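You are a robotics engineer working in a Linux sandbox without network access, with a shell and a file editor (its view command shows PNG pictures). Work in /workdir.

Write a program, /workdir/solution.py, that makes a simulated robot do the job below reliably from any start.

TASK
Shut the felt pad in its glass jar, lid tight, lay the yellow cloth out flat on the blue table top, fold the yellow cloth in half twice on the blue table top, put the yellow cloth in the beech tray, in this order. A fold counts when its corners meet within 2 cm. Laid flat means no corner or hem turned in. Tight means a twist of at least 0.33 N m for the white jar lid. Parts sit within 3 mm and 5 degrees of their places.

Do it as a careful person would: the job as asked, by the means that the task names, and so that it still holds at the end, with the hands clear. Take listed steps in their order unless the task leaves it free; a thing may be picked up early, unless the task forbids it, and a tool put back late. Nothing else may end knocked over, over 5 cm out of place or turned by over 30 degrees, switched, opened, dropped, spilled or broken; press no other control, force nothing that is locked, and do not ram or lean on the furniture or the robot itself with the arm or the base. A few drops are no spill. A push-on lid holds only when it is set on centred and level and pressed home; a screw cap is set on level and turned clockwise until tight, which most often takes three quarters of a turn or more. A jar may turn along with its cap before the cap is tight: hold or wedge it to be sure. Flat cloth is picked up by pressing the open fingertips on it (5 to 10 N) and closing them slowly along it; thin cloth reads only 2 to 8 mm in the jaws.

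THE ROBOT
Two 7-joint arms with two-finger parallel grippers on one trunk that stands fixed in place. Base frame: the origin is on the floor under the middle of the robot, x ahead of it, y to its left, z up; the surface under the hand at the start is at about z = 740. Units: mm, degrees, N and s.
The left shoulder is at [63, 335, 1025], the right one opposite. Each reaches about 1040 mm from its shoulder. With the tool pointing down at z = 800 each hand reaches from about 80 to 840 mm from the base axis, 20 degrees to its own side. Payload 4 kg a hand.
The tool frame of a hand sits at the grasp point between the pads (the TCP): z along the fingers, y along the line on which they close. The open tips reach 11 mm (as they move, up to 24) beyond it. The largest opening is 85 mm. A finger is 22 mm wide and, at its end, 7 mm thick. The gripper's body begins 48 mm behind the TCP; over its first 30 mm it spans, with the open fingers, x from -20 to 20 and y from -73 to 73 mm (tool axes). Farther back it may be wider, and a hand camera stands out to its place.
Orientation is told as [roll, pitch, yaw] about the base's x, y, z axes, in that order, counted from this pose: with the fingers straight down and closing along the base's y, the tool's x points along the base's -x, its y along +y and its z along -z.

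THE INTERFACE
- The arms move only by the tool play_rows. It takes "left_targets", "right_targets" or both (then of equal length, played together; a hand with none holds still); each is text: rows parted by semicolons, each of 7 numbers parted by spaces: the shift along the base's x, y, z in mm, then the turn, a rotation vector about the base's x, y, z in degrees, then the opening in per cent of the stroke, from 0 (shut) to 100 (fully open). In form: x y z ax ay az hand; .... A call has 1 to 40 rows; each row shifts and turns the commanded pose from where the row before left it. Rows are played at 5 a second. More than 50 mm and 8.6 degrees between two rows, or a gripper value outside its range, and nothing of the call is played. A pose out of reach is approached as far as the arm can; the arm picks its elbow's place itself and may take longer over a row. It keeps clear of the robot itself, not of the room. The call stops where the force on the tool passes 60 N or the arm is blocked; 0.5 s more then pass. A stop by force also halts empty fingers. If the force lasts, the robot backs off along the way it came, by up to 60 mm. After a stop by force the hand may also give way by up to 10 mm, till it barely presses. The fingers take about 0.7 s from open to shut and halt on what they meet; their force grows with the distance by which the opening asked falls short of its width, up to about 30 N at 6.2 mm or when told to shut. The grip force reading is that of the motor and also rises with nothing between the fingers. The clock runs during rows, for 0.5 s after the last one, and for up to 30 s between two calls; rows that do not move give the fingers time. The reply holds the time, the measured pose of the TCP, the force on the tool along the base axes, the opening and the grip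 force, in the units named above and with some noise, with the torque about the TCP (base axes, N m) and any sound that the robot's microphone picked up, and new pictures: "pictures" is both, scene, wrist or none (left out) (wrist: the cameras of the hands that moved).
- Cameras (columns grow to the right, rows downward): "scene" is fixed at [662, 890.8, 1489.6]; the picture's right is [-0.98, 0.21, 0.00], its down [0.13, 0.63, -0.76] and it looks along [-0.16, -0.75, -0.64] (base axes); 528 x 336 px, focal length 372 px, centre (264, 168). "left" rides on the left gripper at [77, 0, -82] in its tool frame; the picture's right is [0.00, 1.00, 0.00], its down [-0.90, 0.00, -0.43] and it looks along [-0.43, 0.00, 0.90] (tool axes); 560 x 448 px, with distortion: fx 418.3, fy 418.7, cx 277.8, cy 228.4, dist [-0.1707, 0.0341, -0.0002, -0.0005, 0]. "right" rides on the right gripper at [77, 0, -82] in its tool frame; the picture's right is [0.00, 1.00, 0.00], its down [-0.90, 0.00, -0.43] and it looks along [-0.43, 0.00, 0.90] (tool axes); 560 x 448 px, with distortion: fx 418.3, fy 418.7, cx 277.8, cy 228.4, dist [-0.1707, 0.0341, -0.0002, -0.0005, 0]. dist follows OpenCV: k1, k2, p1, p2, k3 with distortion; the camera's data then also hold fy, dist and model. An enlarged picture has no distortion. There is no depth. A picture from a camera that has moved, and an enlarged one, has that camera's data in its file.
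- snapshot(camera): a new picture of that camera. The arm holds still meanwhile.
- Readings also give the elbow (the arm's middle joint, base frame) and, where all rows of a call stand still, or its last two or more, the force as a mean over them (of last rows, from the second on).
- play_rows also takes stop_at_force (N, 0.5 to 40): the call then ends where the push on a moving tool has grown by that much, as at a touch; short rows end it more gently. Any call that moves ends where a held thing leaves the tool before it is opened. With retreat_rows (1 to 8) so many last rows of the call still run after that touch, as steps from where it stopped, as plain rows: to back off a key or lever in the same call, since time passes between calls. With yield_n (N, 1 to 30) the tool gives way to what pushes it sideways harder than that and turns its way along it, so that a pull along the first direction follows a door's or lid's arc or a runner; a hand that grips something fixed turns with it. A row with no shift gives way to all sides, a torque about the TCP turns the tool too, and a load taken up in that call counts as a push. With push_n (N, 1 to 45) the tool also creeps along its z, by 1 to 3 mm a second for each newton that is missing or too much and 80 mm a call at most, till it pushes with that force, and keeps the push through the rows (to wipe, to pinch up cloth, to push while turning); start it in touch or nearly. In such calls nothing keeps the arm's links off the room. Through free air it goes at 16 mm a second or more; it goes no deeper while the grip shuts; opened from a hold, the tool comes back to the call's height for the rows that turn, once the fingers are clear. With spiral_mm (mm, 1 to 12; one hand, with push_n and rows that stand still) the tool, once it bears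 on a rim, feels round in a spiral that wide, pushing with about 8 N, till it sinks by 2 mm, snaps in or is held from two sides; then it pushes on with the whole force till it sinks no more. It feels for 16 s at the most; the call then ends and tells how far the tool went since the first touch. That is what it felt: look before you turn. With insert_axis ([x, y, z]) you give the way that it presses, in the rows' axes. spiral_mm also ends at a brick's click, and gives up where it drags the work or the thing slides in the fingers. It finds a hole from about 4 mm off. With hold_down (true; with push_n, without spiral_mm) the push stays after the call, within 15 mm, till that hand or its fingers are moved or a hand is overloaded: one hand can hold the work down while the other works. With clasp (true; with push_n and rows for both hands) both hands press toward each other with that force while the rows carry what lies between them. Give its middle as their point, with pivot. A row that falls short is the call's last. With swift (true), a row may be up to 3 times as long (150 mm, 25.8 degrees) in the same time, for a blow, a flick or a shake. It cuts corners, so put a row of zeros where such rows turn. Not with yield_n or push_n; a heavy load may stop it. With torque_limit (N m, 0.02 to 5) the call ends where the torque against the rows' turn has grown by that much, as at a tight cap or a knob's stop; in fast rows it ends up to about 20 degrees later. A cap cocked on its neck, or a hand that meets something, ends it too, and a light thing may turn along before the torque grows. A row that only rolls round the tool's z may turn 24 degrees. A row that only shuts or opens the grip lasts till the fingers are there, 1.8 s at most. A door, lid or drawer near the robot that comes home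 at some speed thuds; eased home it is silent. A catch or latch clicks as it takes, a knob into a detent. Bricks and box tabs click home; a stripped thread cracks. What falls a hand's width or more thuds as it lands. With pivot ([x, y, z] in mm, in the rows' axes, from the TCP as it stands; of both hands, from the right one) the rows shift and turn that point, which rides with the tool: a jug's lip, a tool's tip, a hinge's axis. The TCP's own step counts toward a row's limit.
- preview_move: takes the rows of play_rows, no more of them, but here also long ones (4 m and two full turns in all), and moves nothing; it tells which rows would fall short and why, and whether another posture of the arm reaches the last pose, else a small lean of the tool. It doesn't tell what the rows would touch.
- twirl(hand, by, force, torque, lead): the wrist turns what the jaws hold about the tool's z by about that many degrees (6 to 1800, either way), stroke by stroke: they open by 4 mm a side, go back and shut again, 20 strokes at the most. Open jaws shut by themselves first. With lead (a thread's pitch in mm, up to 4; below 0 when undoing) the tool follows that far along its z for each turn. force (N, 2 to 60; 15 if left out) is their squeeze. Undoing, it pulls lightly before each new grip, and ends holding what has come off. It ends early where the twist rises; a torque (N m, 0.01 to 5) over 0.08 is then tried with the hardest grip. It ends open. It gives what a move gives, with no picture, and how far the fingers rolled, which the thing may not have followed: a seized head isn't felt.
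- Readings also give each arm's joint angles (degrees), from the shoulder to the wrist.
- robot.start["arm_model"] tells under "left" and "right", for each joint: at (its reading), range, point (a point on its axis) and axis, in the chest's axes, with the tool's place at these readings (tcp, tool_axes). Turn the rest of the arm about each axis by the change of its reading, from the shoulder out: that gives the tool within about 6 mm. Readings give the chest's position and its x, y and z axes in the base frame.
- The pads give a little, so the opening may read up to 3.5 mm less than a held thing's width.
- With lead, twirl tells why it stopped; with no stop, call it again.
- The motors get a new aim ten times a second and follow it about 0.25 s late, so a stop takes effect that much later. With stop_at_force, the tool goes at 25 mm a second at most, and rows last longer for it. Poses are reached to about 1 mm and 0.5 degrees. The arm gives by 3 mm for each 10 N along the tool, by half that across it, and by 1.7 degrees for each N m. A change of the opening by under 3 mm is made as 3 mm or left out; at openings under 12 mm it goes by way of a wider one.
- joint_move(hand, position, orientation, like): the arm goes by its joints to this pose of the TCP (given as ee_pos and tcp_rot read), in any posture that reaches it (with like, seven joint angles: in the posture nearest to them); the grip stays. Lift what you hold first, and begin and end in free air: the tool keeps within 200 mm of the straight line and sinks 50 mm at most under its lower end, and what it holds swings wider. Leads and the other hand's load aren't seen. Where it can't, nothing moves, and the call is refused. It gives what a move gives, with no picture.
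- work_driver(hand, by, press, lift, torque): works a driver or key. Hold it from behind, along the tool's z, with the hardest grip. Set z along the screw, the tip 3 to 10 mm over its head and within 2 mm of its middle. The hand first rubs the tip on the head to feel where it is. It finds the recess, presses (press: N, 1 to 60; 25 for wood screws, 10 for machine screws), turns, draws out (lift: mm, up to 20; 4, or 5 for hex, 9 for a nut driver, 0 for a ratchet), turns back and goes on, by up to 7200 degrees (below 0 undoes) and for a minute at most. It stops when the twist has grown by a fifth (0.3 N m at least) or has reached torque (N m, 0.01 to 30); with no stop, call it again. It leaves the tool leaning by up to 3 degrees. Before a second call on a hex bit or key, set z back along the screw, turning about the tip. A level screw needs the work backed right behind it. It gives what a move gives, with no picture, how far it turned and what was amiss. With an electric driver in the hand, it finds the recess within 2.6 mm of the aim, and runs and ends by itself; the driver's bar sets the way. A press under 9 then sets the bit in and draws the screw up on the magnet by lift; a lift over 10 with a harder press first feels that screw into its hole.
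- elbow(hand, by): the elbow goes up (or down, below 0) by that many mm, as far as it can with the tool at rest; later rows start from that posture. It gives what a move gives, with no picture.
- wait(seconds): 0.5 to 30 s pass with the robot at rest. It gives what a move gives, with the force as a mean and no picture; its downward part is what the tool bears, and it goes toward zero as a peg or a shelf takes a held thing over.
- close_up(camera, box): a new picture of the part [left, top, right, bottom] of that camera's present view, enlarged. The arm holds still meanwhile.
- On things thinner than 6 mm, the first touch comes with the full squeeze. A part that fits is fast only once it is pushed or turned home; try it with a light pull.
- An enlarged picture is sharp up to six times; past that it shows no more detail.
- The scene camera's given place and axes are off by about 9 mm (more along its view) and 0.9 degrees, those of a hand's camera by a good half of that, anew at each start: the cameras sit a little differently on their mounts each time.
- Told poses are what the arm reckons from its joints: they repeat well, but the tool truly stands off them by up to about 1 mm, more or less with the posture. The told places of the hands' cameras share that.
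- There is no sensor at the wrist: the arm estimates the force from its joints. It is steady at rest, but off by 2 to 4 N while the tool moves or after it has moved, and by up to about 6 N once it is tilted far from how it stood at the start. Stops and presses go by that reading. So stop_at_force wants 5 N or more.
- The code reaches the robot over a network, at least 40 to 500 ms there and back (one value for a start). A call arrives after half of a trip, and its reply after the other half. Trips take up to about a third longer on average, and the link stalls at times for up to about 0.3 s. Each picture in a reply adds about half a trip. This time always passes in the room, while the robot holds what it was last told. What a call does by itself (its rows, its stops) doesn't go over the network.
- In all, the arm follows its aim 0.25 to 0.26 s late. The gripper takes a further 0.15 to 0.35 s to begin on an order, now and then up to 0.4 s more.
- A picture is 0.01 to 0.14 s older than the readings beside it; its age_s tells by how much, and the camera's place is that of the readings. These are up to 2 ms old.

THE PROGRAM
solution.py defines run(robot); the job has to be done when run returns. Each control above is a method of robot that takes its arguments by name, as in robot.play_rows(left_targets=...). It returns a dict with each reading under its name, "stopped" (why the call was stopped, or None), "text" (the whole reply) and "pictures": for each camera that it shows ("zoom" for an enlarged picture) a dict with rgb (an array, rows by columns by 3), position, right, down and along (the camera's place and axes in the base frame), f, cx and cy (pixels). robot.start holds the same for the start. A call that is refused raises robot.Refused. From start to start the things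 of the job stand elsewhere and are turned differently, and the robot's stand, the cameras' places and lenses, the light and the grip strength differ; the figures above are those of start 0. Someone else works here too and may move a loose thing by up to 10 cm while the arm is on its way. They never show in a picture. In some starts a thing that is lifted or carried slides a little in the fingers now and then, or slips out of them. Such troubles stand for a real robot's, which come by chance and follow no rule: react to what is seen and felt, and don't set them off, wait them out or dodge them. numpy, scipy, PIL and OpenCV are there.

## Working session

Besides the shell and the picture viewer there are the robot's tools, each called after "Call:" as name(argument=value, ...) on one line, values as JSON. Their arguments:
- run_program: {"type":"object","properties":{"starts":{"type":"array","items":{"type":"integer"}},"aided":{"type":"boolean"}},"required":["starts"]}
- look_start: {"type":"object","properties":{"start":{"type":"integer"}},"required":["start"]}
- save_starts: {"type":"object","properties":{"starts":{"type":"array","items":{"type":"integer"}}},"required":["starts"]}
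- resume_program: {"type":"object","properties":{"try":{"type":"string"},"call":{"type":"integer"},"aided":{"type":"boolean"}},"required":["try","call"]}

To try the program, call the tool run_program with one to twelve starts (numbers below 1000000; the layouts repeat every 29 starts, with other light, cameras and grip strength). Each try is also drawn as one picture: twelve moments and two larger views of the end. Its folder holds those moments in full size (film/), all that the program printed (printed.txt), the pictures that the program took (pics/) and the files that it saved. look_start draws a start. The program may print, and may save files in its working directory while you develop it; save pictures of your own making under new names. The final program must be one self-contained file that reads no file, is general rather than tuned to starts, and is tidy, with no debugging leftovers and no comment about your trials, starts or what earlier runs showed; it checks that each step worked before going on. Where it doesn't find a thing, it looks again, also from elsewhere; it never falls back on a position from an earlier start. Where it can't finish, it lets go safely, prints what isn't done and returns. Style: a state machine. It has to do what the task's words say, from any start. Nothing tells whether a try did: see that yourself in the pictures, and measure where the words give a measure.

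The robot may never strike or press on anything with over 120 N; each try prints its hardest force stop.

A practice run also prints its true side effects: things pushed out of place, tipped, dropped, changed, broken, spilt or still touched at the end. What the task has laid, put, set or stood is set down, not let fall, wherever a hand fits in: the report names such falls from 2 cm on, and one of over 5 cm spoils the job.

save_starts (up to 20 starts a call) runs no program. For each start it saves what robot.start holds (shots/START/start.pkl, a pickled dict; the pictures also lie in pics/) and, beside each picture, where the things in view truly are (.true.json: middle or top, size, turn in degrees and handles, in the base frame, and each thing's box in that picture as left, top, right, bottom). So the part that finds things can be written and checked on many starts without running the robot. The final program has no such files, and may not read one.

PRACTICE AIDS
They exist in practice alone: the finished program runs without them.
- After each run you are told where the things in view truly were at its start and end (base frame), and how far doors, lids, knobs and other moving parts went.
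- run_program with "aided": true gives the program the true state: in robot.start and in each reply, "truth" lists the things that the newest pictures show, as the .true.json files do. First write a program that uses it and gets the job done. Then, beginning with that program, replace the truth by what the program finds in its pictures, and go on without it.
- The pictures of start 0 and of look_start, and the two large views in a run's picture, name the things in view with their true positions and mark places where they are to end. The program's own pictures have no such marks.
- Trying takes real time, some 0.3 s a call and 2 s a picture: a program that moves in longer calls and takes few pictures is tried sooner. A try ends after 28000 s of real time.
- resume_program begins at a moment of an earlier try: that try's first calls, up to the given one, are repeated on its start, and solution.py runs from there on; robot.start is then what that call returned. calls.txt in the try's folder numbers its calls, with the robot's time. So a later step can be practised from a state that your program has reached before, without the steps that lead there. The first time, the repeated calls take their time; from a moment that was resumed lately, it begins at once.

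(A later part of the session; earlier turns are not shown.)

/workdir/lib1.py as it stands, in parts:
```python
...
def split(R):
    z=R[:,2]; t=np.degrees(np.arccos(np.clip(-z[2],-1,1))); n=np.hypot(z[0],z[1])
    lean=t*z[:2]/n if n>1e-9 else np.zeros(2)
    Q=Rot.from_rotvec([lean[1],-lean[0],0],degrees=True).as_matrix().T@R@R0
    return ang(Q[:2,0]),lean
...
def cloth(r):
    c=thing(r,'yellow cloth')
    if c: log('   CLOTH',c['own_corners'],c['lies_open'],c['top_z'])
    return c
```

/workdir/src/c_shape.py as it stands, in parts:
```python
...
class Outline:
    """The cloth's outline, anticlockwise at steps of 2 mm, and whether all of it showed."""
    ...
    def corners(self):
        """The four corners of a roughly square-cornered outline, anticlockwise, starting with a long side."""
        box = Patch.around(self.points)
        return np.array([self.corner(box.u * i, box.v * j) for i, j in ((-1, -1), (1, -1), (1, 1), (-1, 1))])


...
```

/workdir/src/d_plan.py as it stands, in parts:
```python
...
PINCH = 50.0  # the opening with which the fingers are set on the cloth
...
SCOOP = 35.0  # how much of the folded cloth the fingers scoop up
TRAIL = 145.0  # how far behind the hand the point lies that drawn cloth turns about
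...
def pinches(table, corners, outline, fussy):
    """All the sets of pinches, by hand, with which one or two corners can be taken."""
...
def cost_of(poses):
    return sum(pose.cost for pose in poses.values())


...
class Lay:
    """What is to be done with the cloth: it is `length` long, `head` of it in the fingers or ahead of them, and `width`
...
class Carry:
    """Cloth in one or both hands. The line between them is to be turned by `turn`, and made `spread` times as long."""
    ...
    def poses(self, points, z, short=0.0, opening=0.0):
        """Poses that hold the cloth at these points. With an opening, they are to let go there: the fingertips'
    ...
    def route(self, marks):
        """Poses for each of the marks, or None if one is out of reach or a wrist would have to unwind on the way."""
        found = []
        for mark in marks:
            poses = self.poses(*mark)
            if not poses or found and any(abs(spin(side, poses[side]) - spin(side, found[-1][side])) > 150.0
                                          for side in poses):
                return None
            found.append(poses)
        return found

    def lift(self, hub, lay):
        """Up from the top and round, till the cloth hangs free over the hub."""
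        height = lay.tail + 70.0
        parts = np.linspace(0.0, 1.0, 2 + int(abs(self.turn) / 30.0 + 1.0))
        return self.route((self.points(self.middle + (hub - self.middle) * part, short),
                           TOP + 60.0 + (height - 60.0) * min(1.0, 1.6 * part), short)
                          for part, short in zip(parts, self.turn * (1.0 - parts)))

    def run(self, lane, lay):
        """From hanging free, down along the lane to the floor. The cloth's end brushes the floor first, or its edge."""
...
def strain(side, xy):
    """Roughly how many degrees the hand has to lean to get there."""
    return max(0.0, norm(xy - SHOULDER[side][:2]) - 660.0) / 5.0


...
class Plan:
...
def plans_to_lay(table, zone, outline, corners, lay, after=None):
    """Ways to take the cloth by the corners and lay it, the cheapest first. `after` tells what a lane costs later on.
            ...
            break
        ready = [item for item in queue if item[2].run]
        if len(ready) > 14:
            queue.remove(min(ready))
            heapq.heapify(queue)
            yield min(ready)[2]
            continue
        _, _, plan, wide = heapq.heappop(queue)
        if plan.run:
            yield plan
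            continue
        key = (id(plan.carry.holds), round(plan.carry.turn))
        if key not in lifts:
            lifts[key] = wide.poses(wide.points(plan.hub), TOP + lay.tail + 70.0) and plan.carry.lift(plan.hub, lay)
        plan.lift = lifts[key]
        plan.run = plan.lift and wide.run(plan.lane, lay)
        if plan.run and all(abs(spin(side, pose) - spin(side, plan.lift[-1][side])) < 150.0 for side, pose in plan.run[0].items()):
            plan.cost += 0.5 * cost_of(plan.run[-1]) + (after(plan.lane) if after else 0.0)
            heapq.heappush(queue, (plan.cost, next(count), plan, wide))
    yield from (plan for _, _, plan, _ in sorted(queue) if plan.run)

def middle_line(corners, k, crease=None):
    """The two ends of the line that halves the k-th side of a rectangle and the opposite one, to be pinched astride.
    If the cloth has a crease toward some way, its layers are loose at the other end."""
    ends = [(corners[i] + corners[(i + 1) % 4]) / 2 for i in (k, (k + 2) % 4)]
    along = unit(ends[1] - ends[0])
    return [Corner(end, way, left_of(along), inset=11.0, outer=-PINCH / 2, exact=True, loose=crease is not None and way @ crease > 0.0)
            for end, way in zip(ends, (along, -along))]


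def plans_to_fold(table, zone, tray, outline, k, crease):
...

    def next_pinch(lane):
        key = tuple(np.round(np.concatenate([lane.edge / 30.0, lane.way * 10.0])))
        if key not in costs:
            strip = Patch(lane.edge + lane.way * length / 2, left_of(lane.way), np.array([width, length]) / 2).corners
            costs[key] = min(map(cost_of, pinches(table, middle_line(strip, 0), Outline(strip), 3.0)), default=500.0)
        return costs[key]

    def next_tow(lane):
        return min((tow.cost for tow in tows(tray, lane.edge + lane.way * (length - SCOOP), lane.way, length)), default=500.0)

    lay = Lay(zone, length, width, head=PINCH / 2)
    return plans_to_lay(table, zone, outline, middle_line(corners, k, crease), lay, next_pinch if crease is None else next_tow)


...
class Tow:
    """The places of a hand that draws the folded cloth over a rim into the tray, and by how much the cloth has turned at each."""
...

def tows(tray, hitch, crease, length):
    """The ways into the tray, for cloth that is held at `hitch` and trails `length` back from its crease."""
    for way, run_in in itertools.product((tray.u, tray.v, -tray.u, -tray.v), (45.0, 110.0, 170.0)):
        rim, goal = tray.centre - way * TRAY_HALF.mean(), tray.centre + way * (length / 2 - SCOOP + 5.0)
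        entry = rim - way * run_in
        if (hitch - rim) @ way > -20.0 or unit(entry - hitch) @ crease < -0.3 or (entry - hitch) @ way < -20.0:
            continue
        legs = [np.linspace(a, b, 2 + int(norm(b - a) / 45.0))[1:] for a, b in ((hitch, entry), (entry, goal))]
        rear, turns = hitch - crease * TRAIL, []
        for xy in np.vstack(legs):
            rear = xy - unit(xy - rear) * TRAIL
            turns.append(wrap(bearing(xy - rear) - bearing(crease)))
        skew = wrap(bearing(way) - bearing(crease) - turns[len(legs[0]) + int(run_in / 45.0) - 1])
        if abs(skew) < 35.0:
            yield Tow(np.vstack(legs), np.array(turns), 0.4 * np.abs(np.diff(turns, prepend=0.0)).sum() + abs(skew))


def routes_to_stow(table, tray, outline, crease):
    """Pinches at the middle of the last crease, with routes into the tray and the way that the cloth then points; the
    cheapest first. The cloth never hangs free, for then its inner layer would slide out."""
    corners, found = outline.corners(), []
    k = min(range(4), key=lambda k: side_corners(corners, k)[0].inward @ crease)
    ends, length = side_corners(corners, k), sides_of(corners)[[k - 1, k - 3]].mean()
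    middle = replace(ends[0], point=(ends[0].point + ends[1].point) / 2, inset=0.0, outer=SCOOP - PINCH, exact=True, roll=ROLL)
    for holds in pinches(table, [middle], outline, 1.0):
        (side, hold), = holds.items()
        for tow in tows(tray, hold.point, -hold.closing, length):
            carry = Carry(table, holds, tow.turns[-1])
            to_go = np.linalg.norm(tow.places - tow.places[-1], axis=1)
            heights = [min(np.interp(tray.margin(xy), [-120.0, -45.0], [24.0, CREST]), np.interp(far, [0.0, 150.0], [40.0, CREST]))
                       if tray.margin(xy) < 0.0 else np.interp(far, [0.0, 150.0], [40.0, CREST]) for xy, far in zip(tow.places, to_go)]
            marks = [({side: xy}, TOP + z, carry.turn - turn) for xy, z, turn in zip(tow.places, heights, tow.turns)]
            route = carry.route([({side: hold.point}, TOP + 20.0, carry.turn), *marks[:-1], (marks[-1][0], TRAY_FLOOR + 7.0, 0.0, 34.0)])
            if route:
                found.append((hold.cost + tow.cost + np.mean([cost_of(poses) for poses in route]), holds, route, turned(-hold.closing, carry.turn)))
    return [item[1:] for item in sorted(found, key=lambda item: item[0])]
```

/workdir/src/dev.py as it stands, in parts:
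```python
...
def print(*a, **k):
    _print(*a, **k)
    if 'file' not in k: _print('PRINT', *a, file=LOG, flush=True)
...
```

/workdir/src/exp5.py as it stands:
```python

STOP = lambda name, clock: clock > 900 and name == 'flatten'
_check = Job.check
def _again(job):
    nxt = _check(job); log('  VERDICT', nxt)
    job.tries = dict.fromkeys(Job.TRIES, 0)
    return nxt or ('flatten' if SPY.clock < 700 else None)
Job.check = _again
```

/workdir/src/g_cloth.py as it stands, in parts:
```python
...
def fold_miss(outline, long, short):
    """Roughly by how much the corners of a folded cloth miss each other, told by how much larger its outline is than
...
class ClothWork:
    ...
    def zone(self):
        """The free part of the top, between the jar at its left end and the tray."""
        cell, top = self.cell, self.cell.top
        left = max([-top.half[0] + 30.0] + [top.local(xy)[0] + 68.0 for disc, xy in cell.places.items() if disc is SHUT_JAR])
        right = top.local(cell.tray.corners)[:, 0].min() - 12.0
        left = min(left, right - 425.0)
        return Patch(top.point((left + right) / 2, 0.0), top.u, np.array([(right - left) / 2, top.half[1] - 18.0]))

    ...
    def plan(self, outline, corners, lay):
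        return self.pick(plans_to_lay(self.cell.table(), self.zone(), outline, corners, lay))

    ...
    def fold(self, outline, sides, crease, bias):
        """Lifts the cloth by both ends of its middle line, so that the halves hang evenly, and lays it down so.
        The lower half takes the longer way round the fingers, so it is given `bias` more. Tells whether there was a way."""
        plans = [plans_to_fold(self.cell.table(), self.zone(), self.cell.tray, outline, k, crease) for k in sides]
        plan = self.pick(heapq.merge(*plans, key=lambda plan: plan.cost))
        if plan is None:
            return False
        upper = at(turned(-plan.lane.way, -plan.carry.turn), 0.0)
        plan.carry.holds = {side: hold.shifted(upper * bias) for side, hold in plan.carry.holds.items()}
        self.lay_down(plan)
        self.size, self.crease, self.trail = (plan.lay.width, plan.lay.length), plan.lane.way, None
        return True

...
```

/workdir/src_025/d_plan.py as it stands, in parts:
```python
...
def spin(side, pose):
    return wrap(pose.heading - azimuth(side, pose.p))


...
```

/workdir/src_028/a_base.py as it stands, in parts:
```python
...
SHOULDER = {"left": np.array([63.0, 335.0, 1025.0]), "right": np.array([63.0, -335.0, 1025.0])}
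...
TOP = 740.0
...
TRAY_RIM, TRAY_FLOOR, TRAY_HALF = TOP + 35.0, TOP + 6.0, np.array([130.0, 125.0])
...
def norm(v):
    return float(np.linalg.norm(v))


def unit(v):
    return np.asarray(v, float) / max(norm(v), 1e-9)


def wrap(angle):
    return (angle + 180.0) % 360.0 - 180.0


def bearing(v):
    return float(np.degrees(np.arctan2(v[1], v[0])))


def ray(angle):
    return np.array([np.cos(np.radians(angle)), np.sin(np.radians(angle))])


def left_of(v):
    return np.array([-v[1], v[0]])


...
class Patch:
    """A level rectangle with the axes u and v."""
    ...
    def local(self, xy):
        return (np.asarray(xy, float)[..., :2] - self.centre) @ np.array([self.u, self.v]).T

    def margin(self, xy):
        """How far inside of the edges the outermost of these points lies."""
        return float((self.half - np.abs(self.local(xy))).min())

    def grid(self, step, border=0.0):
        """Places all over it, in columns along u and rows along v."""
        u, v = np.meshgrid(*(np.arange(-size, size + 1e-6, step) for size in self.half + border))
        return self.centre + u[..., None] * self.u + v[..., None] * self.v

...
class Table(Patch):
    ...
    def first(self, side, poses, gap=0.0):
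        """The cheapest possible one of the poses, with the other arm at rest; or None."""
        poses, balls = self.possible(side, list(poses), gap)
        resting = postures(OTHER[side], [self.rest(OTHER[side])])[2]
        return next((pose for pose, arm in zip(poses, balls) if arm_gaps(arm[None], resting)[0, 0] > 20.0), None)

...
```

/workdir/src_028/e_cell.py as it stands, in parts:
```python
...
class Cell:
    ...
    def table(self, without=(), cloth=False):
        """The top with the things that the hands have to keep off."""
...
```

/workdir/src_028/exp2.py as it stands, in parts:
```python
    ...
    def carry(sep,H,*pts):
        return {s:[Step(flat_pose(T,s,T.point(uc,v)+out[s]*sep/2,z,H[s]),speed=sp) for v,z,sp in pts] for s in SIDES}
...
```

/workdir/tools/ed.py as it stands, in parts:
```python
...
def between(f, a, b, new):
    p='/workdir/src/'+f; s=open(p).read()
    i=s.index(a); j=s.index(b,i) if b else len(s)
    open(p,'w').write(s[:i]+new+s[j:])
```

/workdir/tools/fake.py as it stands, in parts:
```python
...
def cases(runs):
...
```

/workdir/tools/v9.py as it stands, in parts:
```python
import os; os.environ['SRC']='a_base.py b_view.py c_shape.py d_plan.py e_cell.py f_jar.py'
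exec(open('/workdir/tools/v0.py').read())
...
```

```bash
cd /workdir && cat src/b_view.py src/c_shape.py src/e_cell.py
```

```text
# ---------------------------------------------------------------- pictures

class View:
    """A picture with its camera. `mount` corrects the told camera: a shift (mm) and a turn (degrees) in its axes."""

    def __init__(self, picture, mount=np.zeros(6), cast=(0.0, 0.0)):
        self.picture, self.cast = picture, np.array(cast, np.float32)
        told = np.array([picture["right"], picture["down"], picture["along"]], float).T
        self.position = np.asarray(picture["position"], float) + told @ mount[:3]
        self.axes = told @ cv2.Rodrigues(np.radians(mount[3:]))[0]
        self.lens = np.array([[picture["f"], 0.0, picture["cx"]], [0.0, picture.get("fy", picture["f"]), picture["cy"]],
                              [0.0, 0.0, 1.0]])
        self.distortion = np.array(picture.get("dist", np.zeros(5)), float)

    def pixels(self, points):
        """Where these points show in the picture."""
        local = (np.asarray(points, float) - self.position) @ self.axes
        plane = np.clip(local[..., :2] / np.maximum(local[..., 2:], 1e-3), -1.5, 1.5)
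        x, y, r2 = plane[..., 0], plane[..., 1], (plane ** 2).sum(-1)
        k1, k2, p1, p2, k3 = self.distortion
        scale = 1.0 + r2 * (k1 + r2 * (k2 + r2 * k3))
        bent = np.stack([x * scale + 2 * p1 * x * y + p2 * (r2 + 2 * x * x),
                         y * scale + p1 * (r2 + 2 * y * y) + 2 * p2 * x * y], -1)
        return np.where(r2[..., None] < 1.5, bent * np.diag(self.lens)[:2] + self.lens[:2, 2] - 0.5, -1e3)

    def ground(self, pixels, z):
        """Where the rays through these pixels meet the level z."""
        plane = cv2.undistortPoints(np.asarray(pixels, float).reshape(-1, 1, 2) + 0.5, self.lens, self.distortion)[:, 0]
        rays = np.column_stack([plane, np.ones(len(plane))]) @ self.axes.T
        return (self.position + rays * (z - self.position[2]) / np.minimum(rays[:, 2:], -1e-3))[:, :2]

    def sample(self, image, xy, z):
        """The image's values at a grid of places on the level z; zero where the picture ends."""
        places = np.concatenate([xy, np.full(xy.shape[:-1] + (1,), z)], -1)
        return cv2.remap(image.astype(np.float32), self.pixels(places).astype(np.float32), None, cv2.INTER_LINEAR)

    @cached_property
    def logs(self):
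        return np.log(cv2.GaussianBlur(self.picture["rgb"].astype(np.float32), (0, 0), 0.7) + 4.0)

    @cached_property
    def tints(self):
        """How red (against green) and how yellow (green against blue) each pixel is; grey has neither."""
        return -np.diff(self.logs, axis=2) - self.cast

    @cached_property
    def light(self):
        """Brightness on a log scale, counted from that of the blue top."""
        light = self.logs.mean(2)
        return light - np.median(light[self.blue] if self.blue.any() else light)

    @cached_property
    def blue(self):
        return (self.tints.sum(2) < -0.42) & (self.picture["rgb"][..., 2] > 35)

    @cached_property
    def yellow(self):
        red, yellow = self.tints.transpose(2, 0, 1)
        return (yellow > 0.22) & (red < 0.42 * yellow) & (red > -0.05) & (self.light > -1.3)

    @cached_property
    def wooden(self):
        red, yellow = self.tints.transpose(2, 0, 1)
        return (yellow > 0.18) & (red >= 0.42 * yellow) & (self.light > -1.0)

    @cached_property
    def orange(self):
        return self.wooden & (self.tints.sum(2) > 0.68)

    @cached_property
    def white(self):
        return (np.abs(self.tints).max(2) < 0.14) & (self.light > 0.1)

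    @cached_property
    def hidden(self):
        """Where the black fingers or the picture's border hide the top."""
        grey = (np.abs(self.tints).max(2) < 0.2) & (self.light < 0.3)
        grey = ndimage.binary_opening(grey, iterations=2)
        labels = ndimage.label(grey)[0]
        hidden = np.isin(labels, labels[-3][labels[-3] > 0])
        hidden[[0, -1]] = hidden[:, [0, -1]] = True
        return hidden

    def colour_cast(self):
        """The camera's cast, told by the blue top; None if too little of it shows."""
        if self.blue.sum() < 6000:
            return None
        return self.cast + np.median(self.tints[self.blue], axis=0) - BLUE_TINTS


def blobs(mask, least=20):
    """The outlines of a mask's patches in pixels, the largest first."""
    outlines = cv2.findContours(mask.astype(np.uint8), cv2.RETR_EXTERNAL, cv2.CHAIN_APPROX_NONE)[0]
    return [outline[:, 0] for outline in sorted(outlines, key=cv2.contourArea, reverse=True)
            if cv2.contourArea(outline) >= least]


@dataclass(frozen=True)
class Disc:
    """A round thing: the level at which it is looked for and its radius there, its outer radius and its height,
    the TCP's level for gripping it, and the opening asked for then."""
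    name: str
    level: float
    mark: float
    radius: float
    height: float
    grip: float
    squeeze: float


JAR = Disc("jar", TOP + 60.0, 25.3, 29.0, 60.0, TOP + 48.0, 0.0)
PAD = Disc("pad", TOP + 14.0, 17.0, 17.0, 24.0, TOP + 37.0, 27.0)
LID = Disc("lid", TOP + 13.5, 29.0, 29.3, 14.0, TOP + 23.0, 0.0)
SHUT_JAR = Disc("shut jar", TOP + 63.0, 29.0, 29.3, 66.0, TOP + 48.0, 0.0)
SHOWN = {JAR: 0.36, PAD: 0.3, LID: 0.5, SHUT_JAR: 0.5}  # the least score of a thing that is there


def find_disc(view, disc, table, near=None, within=130.0, least=1.0):
    """The middle of the jar's dark rim, the white lid or the orange pad, and how well it shows (0 to 1).
    The part `least` of it has to be in the picture."""
    step, area = (1.0, table) if near is None else (0.5, Patch(near, table.u, np.full(2, within)))
    xy = area.grid(step, 45.0)
    r = np.hypot(*np.meshgrid(*[np.arange(-44.0, 44.1, step)] * 2)).astype(np.float32)
    if disc is JAR:
        size = int(9 / step) | 1
        lines = cv2.morphologyEx(view.sample(view.light, xy, disc.level), cv2.MORPH_BLACKHAT, np.ones((size, size)))
        image, inner = np.clip(lines / 0.35, 0.0, 1.0), np.exp(-((r - disc.mark) / 1.2) ** 2)
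        outer = ((np.abs(r - disc.mark) > 4.0) & (np.abs(r - disc.mark) < 9.0)).astype(np.float32)
    else:
        image = view.sample(view.orange if disc is PAD else view.white, xy, disc.level)
        inner, outer = (r < disc.mark).astype(np.float32), ((r > disc.mark) & (r < disc.mark + 12.0)).astype(np.float32)
    shown = view.sample(np.ones(view.light.shape), xy, disc.level)
    means = [cv2.filter2D(image, -1, part) / np.maximum(cv2.filter2D(shown, -1, part), least * part.sum())
             for part in (inner, outer)]
    score = means[0] - means[1]
    score[(np.abs(table.local(xy)) > table.half - 8.0).any(-1) | (np.abs(area.local(xy)) > area.half).any(-1)] = 0.0
    best = np.unravel_index(score.argmax(), score.shape)
    weights = np.clip(score - 0.9 * score[best], 0.0, None) * (np.linalg.norm(xy - xy[best], axis=-1) < 12.0) + 1e-12
    return (xy * weights[..., None]).sum((0, 1)) / weights.sum(), float(score[best])


def find_tray(view, table):
    """The tray by its rim, or None if it does not show whole."""
    xy = table.grid(2.0, 30.0)
    wood = ndimage.binary_fill_holes(view.sample(view.wooden, xy, TRAY_RIM) > 0.5)
    found = blobs(cv2.morphologyEx(wood.astype(np.uint8), cv2.MORPH_OPEN,
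                                   cv2.getStructuringElement(cv2.MORPH_ELLIPSE, (31, 31))))
    tray = Patch.around(xy[found[0][:, 1], found[0][:, 0]]) if found else None
    return replace(tray, half=TRAY_HALF) if tray and np.abs(tray.half - TRAY_HALF).max() < 15.0 else None


@dataclass
class Corner:
    """A place on the cloth's outline to take it by: the way along the line to be held, the way into the cloth,
    and the best angle between the latter and the line on which the fingers close. The fingers stand `inset` along
    that line, the outer one `outer` into the cloth. An `exact` pinch can't be turned or shifted to fit."""
    point: np.ndarray
    along: np.ndarray
    inward: np.ndarray
    angle: float = 0.0
    inset: float = 9.0
    outer: float = 7.0
    exact: bool = False
    loose: bool = False
    roll: float = 0.0


@dataclass
class Outline:
    """The cloth's outline, anticlockwise at steps of 2 mm, and whether all of it showed."""
    points: np.ndarray
    whole: bool = True

    @staticmethod
    def through(points, whole=True):
        points = np.vstack([points, points[:1]])
        lengths = np.concatenate([[0.0], np.cumsum(np.linalg.norm(np.diff(points, axis=0), axis=1))])
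        marks = np.arange(0.0, lengths[-1], 2.0)
        return Outline(np.column_stack([np.interp(marks, lengths, points[:, k]) for k in (0, 1)]), whole)

    @staticmethod
    def find(view, table, level=TOP + 2.0):
        xy = table.grid(1.0, 60.0)
        yellow = ndimage.binary_closing(view.yellow, iterations=2)
        yellow &= ndimage.binary_dilation(ndimage.binary_erosion(yellow, iterations=2), iterations=5)
        found = blobs(view.sample(yellow, xy, level) > 0.5, least=2500)
        if not found:
            return None
        rows, columns = found[0][::-1, 1], found[0][::-1, 0]
        hidden = view.sample(ndimage.binary_dilation(view.hidden, iterations=3), xy[rows, columns][None], level)[0] > 0
        on_top = (np.abs(table.local(xy[rows, columns])) < table.half - 8.0).all(1)
        points = ndimage.gaussian_filter1d(xy[rows, columns], 1.2, axis=0, mode="wrap")
        return Outline.through(points, not (hidden & on_top).any())

    @property
    def share(self):
        """The part of the cloth's full area that the outline encloses."""
        return cv2.contourArea(self.points.astype(np.float32)) / CLOTH.prod()

    @property
    def middle(self):
        moments = cv2.moments(self.points.astype(np.float32))
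        return np.array([moments["m10"], moments["m01"]]) / moments["m00"]

    def depth(self, xy):
        """How far inside of the outline a place lies."""
        return cv2.pointPolygonTest(self.points.astype(np.float32), (float(xy[0]), float(xy[1])), True)

    def stretch(self, index, sense, start, end):
        """The points from start to end mm on from the index, forward (sense 1) or back (sense -1)."""
        return self.points[(index + sense * np.arange(int(start / 2), int(end / 2) + 1)) % len(self.points)]

    def way(self, index, sense, start=6.0, end=36.0):
        """The way that the outline takes from the index."""
        run = self.stretch(index, sense, start, end)
        return unit(run[len(run) // 2:].mean(0) - run[:len(run) // 2].mean(0))

    def angle(self, index):
        """The inner angle of the outline at the index."""
        return (bearing(self.way(index, -1)) - bearing(self.way(index, 1))) % 360.0

    def tips(self):
        """The indices of the outline's outer corners."""
        before, after = self.points - np.roll(self.points, 7, 0), np.roll(self.points, -7, 0) - self.points
        turns = wrap(np.degrees(np.arctan2(after[:, 1], after[:, 0]) - np.arctan2(before[:, 1], before[:, 0])))
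        return np.flatnonzero((turns > 26.0) & (turns == ndimage.maximum_filter1d(turns, 17, mode="wrap")))

    def straight(self, index, sense):
        """For how many mm the outline runs on from the index without a bend."""
        run = self.stretch(index, sense, 0.0, 410.0) - self.points[index]
        bows = np.abs(run @ left_of(units(run).T)) * (np.arange(len(run))[:, None] <= np.arange(len(run)))
        bent = bows.max(0) > 4.0 + 0.035 * np.linalg.norm(run, axis=1)
        return 2.0 * (np.argmax(bent) - 1 if bent.any() else len(run) - 1)

    def corner(self, first, second):
        """The corner that points out between two ways at right angles, by the stretches of outline next to it."""
        index = int((self.points @ (first + second)).argmax())
        near = self.stretch(index, 1, -40.0, 40.0)
        return first * np.percentile(near @ first, 88) + second * np.percentile(near @ second, 88)

    def corners(self):
        """The four corners of a roughly square-cornered outline, anticlockwise, starting with a long side."""
        box = Patch.around(self.points)
        return np.array([self.corner(box.u * i, box.v * j) for i, j in ((-1, -1), (1, -1), (1, 1), (-1, 1))])


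def sides_of(corners):
    return np.linalg.norm(np.roll(corners, -1, 0) - corners, axis=1)


def side_corners(corners, k):
    """The two corners of the side from the k-th corner of a rectangle to the next."""
    along = unit(corners[(k + 1) % 4] - corners[k])
    return [Corner(corners[k], along, left_of(along)), Corner(corners[(k + 1) % 4], -along, left_of(along))]


# ---------------------------------------------------------------- looking about

def view_offers(side, target, distance, spin_by=0.0, aim=(17.0, 0.0), slant=0.0):
    """Poses from which the hand's camera sees the target, as nearly `slant` from straight above as may be."""
    way = azimuth(side, target)
    for angle in np.arange(-16.0, 57.0, 8.0):
        down, out = ray(angle)
        lean = ray(way) * angle + turned(np.array(aim), way + spin_by)
        if norm(lean) < 66.0:
            yield Pose(target - distance * at(ray(way) * out, -down), way + spin_by, lean, abs(angle - slant)).carrying(CAMERA)


class Cell:
    """The arms and cameras, and what is known of the top and the things on it."""

    def __init__(self, robot):
        self.arms = Arms(robot)
        self.mounts = {camera: np.zeros(6) for camera in SIDES + ("scene",)}
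        self.casts = {camera: np.zeros(2) for camera in self.mounts}
        self.top = self.tray = self.outline = None
        self.blue, self.places = [], {}

    def table(self, without=(), cloth=False):
        """The top with the things that the hands have to keep off."""
        things = [[*xy, TOP + disc.height, disc.radius] for disc, xy in self.places.items() if disc not in without]
        if self.tray:
            rim = Outline.through(replace(self.tray, half=self.tray.half - 4.0).corners).points[::8]
            things += [[*xy, TRAY_RIM, 7.0] for xy in rim]
        if cloth and self.outline:
            spots = np.vstack([self.outline.points[::7], Patch.around(self.outline.points).grid(25.0).reshape(-1, 2)])
            depths = [self.outline.depth(xy) for xy in spots]
            things += [[*xy, TOP + min(25.0 + 1.2 * depth, 85.0), min(depth, 17.0) + 1.0]
                       for xy, depth in zip(spots, depths) if depth > -1.0]
        return replace(self.top, things=np.reshape(things, (-1, 4)))

    def nearer(self, xy):
        return min(SIDES, key=lambda side: norm(xy - SHOULDER[side][:2]))

    def view(self, camera):
        """The camera's picture from the newest reply, or else a new one."""
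        picture = (self.arms.reply.get("pictures") or {}).get(camera)
        if picture is None:
            picture = self.arms.call("snapshot", camera=camera)["pictures"][camera]
        cast = View(picture, cast=self.casts[camera]).colour_cast()
        if cast is not None:
            self.casts[camera] = cast
        return View(picture, self.mounts[camera], self.casts[camera])

    def away(self, side):
        return norm(self.arms.pose(side).p - self.top.rest(side).p) > 20.0

    def retire(self, sides=SIDES):
        """Takes these hands to rest: together, or else one by one, if need be by the joints."""
        arms = self.arms
        ways = {side: self.top.way(side, arms.pose(side), self.top.rest(side)) for side in sides if self.away(side)}
        if ways and arms.can_play(ways):
            return arms.go(ways, tolerance=15.0)
        for side in sorted(ways, key=lambda side: not arms.can_play({side: ways[side]})):
            if arms.can_play({side: ways[side]}):
                arms.go({side: ways[side]}, tolerance=15.0)
            else:
                arms.swing(side, self.top.rest(side))

    def travel(self, goals, gap=STROKE, pictures="none"):
        """Takes empty hands to their goals, and any other to rest. Tells whether there was a way."""
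        for _ in range(2):
            ways = {side: self.top.way(side, self.arms.pose(side), goals.get(side) or self.top.rest(side), gap) + [Step(rows=2)]
                    for side in SIDES if side in goals or self.away(side)}
            if self.arms.can_play(ways):
                self.arms.go(ways, pictures=pictures)
                return True
            self.retire()
        return False

    def look(self, side, target, distance, **how):
        """The view of a hand's camera on the target from this far or a little more; None if the hand can't get there."""
        for further in (0.0, 70.0, 140.0, 210.0):
            pose = self.table().first(side, view_offers(side, target, distance + further, **how))
            if pose and pose.p[2] > TOP + 120.0 and self.travel({side: pose}, pictures="wrist"):
                return self.view(side)
        return None

    def find_top(self):
        """A first idea of the blue top, from the fixed camera; the arms may hide parts of it, each time others."""
        view = self.view("scene")
        self.blue += [view.ground(blob, TOP) for blob in blobs(ndimage.binary_opening(view.blue), least=600)[:2]]
        if not self.blue:
            raise Trouble("the blue top does not show")
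        fits = (Table.around(np.vstack(parts)) for count in (1, 2, 3) for parts in itertools.combinations(self.blue, count))
        self.top = min(fits, key=lambda top: norm(top.half - TOP_HALF))

    def survey(self, shift=0.0):
        """Looks over the whole top, and measures it and the tray. Returns the views."""
        views = []
        for part in (0.5, 0.0, -0.55):
            xy = self.top.point(part * self.top.half[0] + shift, 0.0)
            views.append(self.look(self.nearer(xy), at(xy, TOP), 620.0, slant=8.0 + abs(shift) / 8.0))
        views = list(filter(None, views))
        if len(views) < 2:
            raise Trouble("the top can't be looked over")
        edges = [view.ground(blob, TOP) for view in views for blob in blobs(ndimage.binary_opening(view.blue, iterations=2), 1500)]
        self.top = Table.around(np.vstack([edge for edge in edges if self.top.margin(edge.mean(0)) > 0.0]))
        self.tray = next(filter(None, (find_tray(view, self.top) for view in views)), self.tray)
        outlines = list(filter(None, (Outline.find(view, self.top) for view in views)))
        self.outline = max(outlines, key=lambda outline: (outline.whole, outline.share), default=None)
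        return views

    def search(self, discs):
        """Looks for these things all over the top, from other places each time, till all have shown."""
        for shift in (0.0, -110.0, 110.0):
            views = self.survey(shift)
            found = {disc: max((find_disc(view, disc, self.top) for view in views), key=lambda hit: hit[1]) for disc in discs}
            self.places = {disc: xy for disc, (xy, score) in found.items() if score > SHOWN[disc]}
            if len(self.places) == len(discs) and self.tray:
                return True
        return False

    def spot(self, disc, view):
        """Looks for the thing near its last place; notes and returns how far it has gone, or raises Trouble."""
        xy, score = find_disc(view, disc, self.top, self.places[disc]) if view else (None, 0.0)
        if score < SHOWN[disc]:
            raise Trouble(f"the {disc.name} does not show where it was")
        gone, self.places[disc] = norm(xy - self.places[disc]), xy
        return gone

    def calibrate(self, side, known):
        """Finds how the hand's camera truly sits, from views of the jar's rim; `known`: the jar's place is known well."""
        sights = []
        for distance, spin_by, aim in ((520.0, 0.0, (12.0, 20.0)), (520.0, 0.0, (12.0, -20.0)), (230.0, -60.0, (8.0, -12.0)),
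                                       (230.0, 0.0, (34.0, 0.0)), (230.0, 60.0, (8.0, 12.0))):
            view = self.look(side, at(self.places[JAR], JAR.level), distance, spin_by=spin_by, aim=aim)
            xy, score = find_disc(view, JAR, self.top, self.places[JAR], 40.0) if view else (None, 0.0)
            if score > SHOWN[JAR]:
                rim = at(xy, JAR.level)
                sights.append((view.picture, view.pixels(rim), 0.5 + norm(rim - view.position) / 700.0))

        def misfit(x):
            misses = [(View(picture, x[:6]).ground(pixel, JAR.level)[0] - self.places[JAR] - x[6:]) / spread
                      for picture, pixel, spread in sights]
            return np.concatenate(misses + [x[:3] / 4.0, x[3:6] / 0.4, x[6:] / (1.0 if known else 30.0)])

        fit = least_squares(misfit, np.zeros(8))
        if len(sights) < 3 or np.abs(fit.fun[:-8]).max() > 3.5:
            raise Trouble(f"the views of the jar from the {side} hand do not agree")
        self.mounts[side], self.places[JAR] = fit.x[:6], self.places[JAR] + fit.x[6:]

    def look_at_cloth(self, near, level):
        """The cloth's whole outline, seen from above; it is looked for round `near` first."""
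        side, best = self.nearer(near), None
        for hand, distance, spin_by in ((side, 620.0, 0.0), (side, 680.0, 0.0), (side, 680.0, 40.0), (OTHER[side], 680.0, 0.0)):
            view = self.look(hand, at(near, TOP), distance, spin_by=spin_by, aim=(20.0, 0.0), slant=8.0)
            outline = view and Outline.find(view, self.top, level)
            if outline:
                best, near = outline, Patch.around(outline.points).centre
                if outline.whole:
                    break
        if best is None:
            self.survey()
            best = self.outline
        if best is None:
            raise Trouble("the cloth does not show")
        self.outline = best
        return best

    def look_at_tray(self):
        view = self.look(self.nearer(self.tray.centre), at(self.tray.centre, TOP), 560.0, slant=8.0)
        tray = view and find_tray(view, self.top)
        if tray:
            self.tray = tray
        else:
            self.survey()

    def let_go(self):
        """Sets down whatever the hands may hold, opens them and takes them up."""
        arms = self.arms
        shut = [side for side in SIDES if arms.asked[side] < arms.gap(side) - 1.0]
        if shut and self.top:
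            inward = max(60.0 - self.top.half[1] - self.top.local(arms.pose(side).p)[1] for side in shut)
            if inward > 45.0:
                arms.play({side: [Step(arms.pose(side).shifted(at(self.top.v * (inward + 60.0), 0.0)), speed=100.0)] for side in shut})
            for side in shut:
                pose = arms.pose(side)
                arms.play({side: [Step(pose.raised(min(0.0, TOP + 27.0 - pose.p[2])), speed=100.0)]}, stop_at_force=7.0)
        arms.play({side: [Step(gap=min(STROKE, max(arms.gap(side) + 22.0, PINCH)), rows=5, ramp=True)] for side in SIDES})
        low = [side for side in SIDES if arms.pose(side).p[2] < TRAVEL]
        if low:
            arms.play({side: [Step(arms.pose(side).shifted(-45.0 * arms.pose(side).axes[:, 2] + 10.0 * UP), speed=100.0),
                              Step(arms.pose(side).shifted(-45.0 * arms.pose(side).axes[:, 2] + 110.0 * UP))] for side in low})
```

```bash
cd /workdir && cat > tools/t50.py <<'E'
import sys
sys.argv=['x']; exec(open('/workdir/tools/fake.py').read().split("if __name__")[0])
for name,r,state,job,O,R in cases(['028']):
    if state!='stow': continue
    T=job.cell.top; tray=job.cell.tray; cr=job.cloth.crease
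    print(name,r['n'],'packet',T.local(O.middle),'crease',round(wrap(bearing(cr)-bearing(T.u))),'tray',T.local(tray.centre),round(wrap(bearing(tray.u)-bearing(T.u))),'T',T.centre,round(bearing(T.u)), 'zone', T.local(job.cloth.zone().corners)[[0,2]].ravel(), len(routes_to_stow(job.cell.table(),tray,O,cr)), fold_miss(O,*job.cloth.size))
E
python tools/t50.py; cat tools/layouts.json | head -c 1500
```

```text
028_start11 287 packet [-203.5 -119.8] crease 90 tray [277.3 -67.6] -75 T [ 427.1 -561.3] -135 zone [-395.8 -214.4  110.5  214.4] 4 3.164458158944342
028_start12 217 packet [-68.5 -69.4] crease 90 tray [314.2 -10.8] 111 T [699.7 -37.3] -90 zone [-399.5 -218.2  138.4  218.2] 0 3.1336245191020162
028_start14 331 packet [  3.2 -62.2] crease 90 tray [296.2  36.5] 97 T [700.3  10.5] -90 zone [-396.  -214.   144.5  214. ] 0 5.390343179298952
028_start17 336 packet [-103.7  -76.5] crease 90 tray [219.8 -25. ] 102 T [644.4  12.6] -90 zone [-394.2 -218.1   58.6  218.1] 0 32.850021328573604
028_start2 270 packet [-114.4  -65.5] crease 90 tray [313.2  50.7] 111 T [700.3 -87.1] -90 zone [-392.6 -214.   138.3  214. ] 4 15.10131585722985
028_start3 412 packet [-100.8  -76.7] crease 90 tray [317.2  33.1] -98 T [ 699.7 -136.2] -90 zone [-391.1 -214.7  163.6  214.7] 6 37.80190811542107
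028_start6 240 packet [-124.7  -69.7] crease 90 tray [303.8 -18.8] 102 T [ 654.1 -132.3] -90 zone [-399.2 -224.4  141.8  224.4] 3 33.956404825808214
028_start6 406 packet [-110.3  -78.1] crease 90 tray [310.5 -25.5] 103 T [ 654.1 -132.3] -90 zone [-399.2 -224.4  147.8  224.4] 0 35.10661441776884
028_start9 237 packet [-68.9  -4.5] crease 90 tray [298.3  31.1] -109 T [550.8   8.6] -90 zone [-394.  -214.2  126.1  214.2] 0 4.61417790502918
{"0": {"beech tray": {"name": "beech tray", "centre": [573.0, -310.0, 757.0], "size": [250.0, 260.0, 35.0], "yaw": -62.0, "tilt": 0, "foot_top_z": [740.0, 775.0], "box": [179, 92, 273, 149]}, "blue table top": {"name": "blue table top", "top": [600.0, 10.0, 740.0], "size": [1008.0, 470.0], "yaw": 90.0}, "glass jar": {"name": "glass jar", "centre": [453.0, 191.0, 770.0], "size": [58.0, 58.0, 60.0], "yaw": -68.0, "tilt": 0, "foot_top_z": [740.0, 800.0], "box": [37, 49, 119, 117]}, "felt pad": {"name": "felt pad", "centre": [549.0, 279.0, 752.0], "size": [34.0, 34.0, 24.0], "yaw": -8.0, "tilt": 0, "foot_top_z": [740.0, 764.0], "box": [160, 152, 196, 188]}, "white jar lid": {"name": "white jar lid", "centre": [563.0, 424.0, 747.0], "size": [59.0, 58.0, 14.0], "yaw": -176.0, "tilt": 0, "foot_top_z": [740.0, 754.0], "box": [286, 153, 341, 208]}, "yellow cloth": {"name": "yellow cloth", "centre": [593.0, 35.0, 763.0], "corners": [[489.0, 34.0, 748.0], [547.0, -93.0, 741.0], [691.0, -13.0, 752.0], [612.0, 189.0, 751.0]], "top_z": 806.0, "own_corners": [[574.0, 23.0, 741.0], [547.0, -93.0, 741.0], [671.0, 83.0, 741.0], [580.0, 193.0, 741.0]], "lies_open": 0.27, "box": [-25, 118, 114, 294]}, "cloth tray": {"name": "cloth tray", "top": [573.0, -310.0, 746.0], "size": [234.0, 244.0], "yaw": -62.0}}, "1": {"blue table top": {"name": "blue table top",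 "top": [650.0, -90.0, 740.0], "size": [1008.0, 470.0], "yaw": 90.0}, "beech tray": {"name": "beech tray", "centre": [565.0, -375.0, 757.0], 
```

```bash
cd /workdir && cat > /tmp/e1.py <<'E'
import sys
sys.path.insert(0,'/workdir/tools'); from ed import *
between('d_plan.py','def tows(','def routes_to_stow','''def tow_through(hitch, crease, aims):
    """The places of a hand that draws the cloth to these aims and never pushes it, and the cloth's heading at each."""
    places, headings = [hitch], [bearing(crease)]
    for aim in aims:
        while norm(aim - places[-1]) > 1.0 and len(places) < 24:
            to_go = aim - places[-1]
            pull = headings[-1] + np.clip(wrap(bearing(to_go) - headings[-1]), -85.0, 85.0)
            step = ray(pull) * norm(to_go) / np.ceil(norm(to_go) / 45.0)
            places.append(places[-1] + step)
            headings.append(headings[-1] + wrap(bearing(step + ray(headings[-1]) * TRAIL) - headings[-1]))
    return np.array(places[1:]), np.array(headings[1:])


def tows(top, tray, hitch, crease, length):
    """The ways into the tray, for cloth that is held at `hitch` and trails `length` back from its crease."""
    for way in (tray.u, tray.v, -tray.u, -tray.v):
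        rim, goal = tray.centre - way * TRAY_HALF.mean(), tray.centre + way * (length / 2 - SCOOP + 5.0)
        if (rim - hitch) @ way < 20.0 or way @ top.u < 0.6:
            continue
        for lead, run_in in itertools.product((0.0, 70.0, 140.0), (20.0, 70.0, 140.0)):
            places, headings = tow_through(hitch, crease, [hitch + crease * lead, rim - way * run_in, rim, goal])
            at_rim = int(np.argmax((places - rim) @ way > -1.0))
            skew = abs(wrap(headings[at_rim] - bearing(way)))
            turns = headings - bearing(crease)
            if norm(places[at_rim] - rim) < 1.0 and norm(places[-1] - goal) < 1.0 and skew < 32.0 and top.margin(places) > 40.0:
                yield Tow(places, turns, 0.4 * np.abs(np.diff(turns, prepend=0.0)).sum() + skew + 0.5 * len(places))


''')
sub('d_plan.py','tows(tray, lane.edge','tows(table, tray, lane.edge')
sub('d_plan.py','for tow in tows(tray, hold.point, -hold.closing, length):','for tow in sorted(tows(table, tray, hold.point, -hold.closing, length), key=lambda tow: tow.cost)[:4]:')
sub('d_plan.py','''    def next_pinch(lane):
        key = tuple(np.round(np.concatenate([lane.edge / 30.0, lane.way * 10.0])))
        if key not in costs:
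            strip = Patch(lane.edge + lane.way * length / 2, left_of(lane.way), np.array([width, length]) / 2).corners
            costs[key] = min(map(cost_of, pinches(table, middle_line(strip, 0), Outline(strip), 3.0)), default=500.0)
        return costs[key]

    def next_tow(lane):
        return min((tow.cost for tow in tows(table, tray, lane.edge + lane.way * (length - SCOOP), lane.way, length)), default=500.0)

    lay = Lay(zone, length, width, head=PINCH / 2)
    return plans_to_lay(table, zone, outline, middle_line(corners, k, crease), lay, next_pinch if crease is None else next_tow)
''','''    def next_step(lane):
        key = tuple(np.round(np.concatenate([lane.edge / 30.0, lane.way * 10.0])))
        if key not in costs and crease is None:
            strip = Patch(lane.edge + lane.way * length / 2, left_of(lane.way), np.array([width, length]) / 2).corners
            costs[key] = min(map(cost_of, pinches(table, middle_line(strip, 0), Outline(strip), 3.0)), default=500.0)
        elif key not in costs:
            hitch = lane.edge + lane.way * (length - SCOOP)
            costs[key] = min((tow.cost for tow in tows(table, tray, hitch, lane.way, length)), default=500.0)
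        return costs[key]

    lay = Lay(zone, length, width, head=PINCH / 2)
    return plans_to_lay(table, zone, outline, middle_line(corners, k, crease), lay, next_step)
''')
sub('d_plan.py','''        if plan.run:
            yield plan
            continue
''','''        if plan.run:
            yield plan
            continue
''')
E
python /tmp/e1.py; grep -n "after" src/d_plan.py
```

```text
197:def plans_to_lay(table, zone, outline, corners, lay, after=None):
198:    """Ways to take the cloth by the corners and lay it, the cheapest first. `after` tells what a lane costs later on.
235:            plan.cost += 0.5 * cost_of(plan.run[-1]) + (after(plan.lane) if after else 0.0)
```

```bash
cd /workdir && cat > /tmp/e1.py <<'E'
import sys
sys.path.insert(0,'/workdir/tools'); from ed import *
between('d_plan.py','@dataclass\nclass Plan:','def middle_line','''@dataclass
class Plan:
    lay: Lay
    carry: Carry
    lane: Lane
    hub: np.ndarray
    cost: float
    lift: list = None
    run: list = None

    def __lt__(self, other):
        return self.cost < other.cost

    @property
    def wide(self):
        """The carry with the hands as far apart as they may come."""
        return replace(self.carry, spread=max(1.0, self.lay.span / max(self.carry.span, 1.0)))


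def drafts(table, zone, outline, corners, lay):
    """Pairings of pinches and lanes, with a first guess of their cost.
    A held hem comes out flat only if it lands the same side up as it lay, which is what sets the turn."""
    spots, lanes = zone.grid(30.0, -110.0).reshape(-1, 2), list(lay.lanes(table))
    for holds in pinches(table, corners, outline, lay.fussy):
        points = [hold.point for hold in holds.values()]
        body = corners[0].inward if len(points) == 1 else left_of(unit(points[1] - points[0]))
        bodies = [body * np.sign(body @ (outline.middle - points[0]))] if next(iter(holds.values())).gather else [body, -body]
        hub = min(spots, key=lambda xy: max(norm(xy - SHOULDER[side][:2]) for side in holds) + 0.3 * norm(xy - zone.centre))
        for lane, body in itertools.product(lanes, bodies):
            turn = wrap(bearing(-lane.way) - bearing(body))
            plan = Plan(lay, Carry(table, holds, turn), lane, hub, cost_of(holds) + lane.cost + abs(turn) / 9.0)
            strains = [strain(side, xy) for middle in (lane.start, lane.edge + lane.way * lay.tail)
                       for side, xy in plan.wide.points(middle).items()]
            if max(strains) < 75.0 and (len(points) == 1 or abs(turn) < 140.0):
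                yield replace(plan, cost=plan.cost + 0.5 * sum(strains))


def repriced(plans, surcharge, patience):
    """The plans, which come cheapest first, in the order that they have with a surcharge; None rules a plan out.
    The cheapest so far is given out at the latest when `patience` of them are waiting."""
    waiting = []
    for plan in plans:
        while waiting and (waiting[0].cost <= plan.cost or len(waiting) > patience):
            yield heapq.heappop(waiting)
        more = surcharge(plan)
        if more is not None:
            plan.cost += more
            heapq.heappush(waiting, plan)
    yield from sorted(waiting)


def plans_to_lay(table, zone, outline, corners, lay, after=lambda plan: 0.0):
    """Ways to take the cloth by the corners and lay it, the cheapest first. `after` tells what a plan costs later on."""
    lifts = {}

    def work_out(plan):
        wide, key = plan.wide, (id(plan.carry.holds), round(plan.carry.turn))
        if key not in lifts:
            lifts[key] = wide.poses(wide.points(plan.hub), TOP + lay.tail + 70.0) and plan.carry.lift(plan.hub, lay)
        plan.lift = lifts[key]
        plan.run = plan.lift and wide.run(plan.lane, lay)
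        return 0.5 * cost_of(plan.run[-1]) if plan.run and not unwinds(plan.lift[-1], plan.run[0]) else None

    plans = repriced(sorted(drafts(table, zone, outline, corners, lay)), after, 1000)
    return repriced(itertools.islice(plans, 400), work_out, 14)


''')
sub('d_plan.py','''            if not poses or found and any(abs(spin(side, poses[side]) - spin(side, found[-1][side])) > 150.0
                                          for side in poses):
''','''            if not poses or found and unwinds(found[-1], poses):
''')
sub('d_plan.py','''@dataclass
class Lane:''','''def unwinds(first, second):
    """Whether a wrist would have to go the long way round between two sets of poses."""
    return any(abs(spin(side, second[side]) - spin(side, pose)) > 150.0 for side, pose in first.items())


@dataclass
class Lane:''')
sub('d_plan.py','''    def next_step(lane):
        key''','''    def next_step(plan):
        lane = plan.lane
        key''')
sub('g_cloth.py','heapq.merge(*plans, key=lambda plan: plan.cost)','heapq.merge(*plans)')
E
python /tmp/e1.py; tools/b.sh dev.py exp5.py; python tools/t50.py | cut -c1-60,130-; time python tools/fake.py 028 | cut -c1-130
```

```text
2046 solution.py
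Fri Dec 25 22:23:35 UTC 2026
028_start11 287 packet [-203.5 -119.8] crease 90 tray [277.3 6 3.164458158944342
028_start12 217 packet [-68.5 -69.4] crease 90 tray [314.2 -.1336245191020162
028_start14 331 packet [  3.2 -62.2] crease 90 tray [296.2  90343179298952
028_start17 336 packet [-103.7  -76.5] crease 90 tray [219.832.850021328573604
028_start2 270 packet [-114.4  -65.5] crease 90 tray [313.2 5.10131585722985
028_start3 412 packet [-100.8  -76.7] crease 90 tray [317.2  37.80190811542107
028_start6 240 packet [-124.7  -69.7] crease 90 tray [303.8  33.956404825808214
028_start6 406 packet [-110.3  -78.1] crease 90 tray [310.5  35.10661441776884
028_start9 237 packet [-68.9  -4.5] crease 90 tray [298.3  361417790502918
028_start1 81 flatten 0.25 -> flatten ['113/370 c30 w90'] 1.8s [  20.  2662.8  366.8]
028_start1 104 flatten 0.84 -> flatten ['329/378 c66 w-90'] 0.4s [  19.  2266.1  338.7]
028_start1 126 flatten 0.98 -> flatten ['315/378 c44 w90'] 2.4s [  22.  2731.2  449.8]
028_start1 149 flatten 0.96 -> flatten ['326/378 c65 w-90'] 0.4s [  19.  2311.2  326.8]Traceback (most recent call last):
  File "/workdir/tools/fake.py", line 43, in <module>
    try: nxt=getattr(job,state)()
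             ~~~~~~~~~~~~~~~~~~^^
  File "<string>", line 1872, in flatten
  File "<string>", line 1740, in fold
  File "<string>", line 1580, in pick
  File "<string>", line 1580, in <genexpr>
    _heapify(h)
    ~~~~~~~~^^^
  File "<string>", line 17, in __eq__
  File "<string>", line 20, in __eq__
  File "<string>", line 13, in __eq__
ValueError: The truth value of an array with more than one element is ambiguous. Use a.any() or a.all()

real	0m7.:00s
user	0m7.681s
sys	0m0.519s
```

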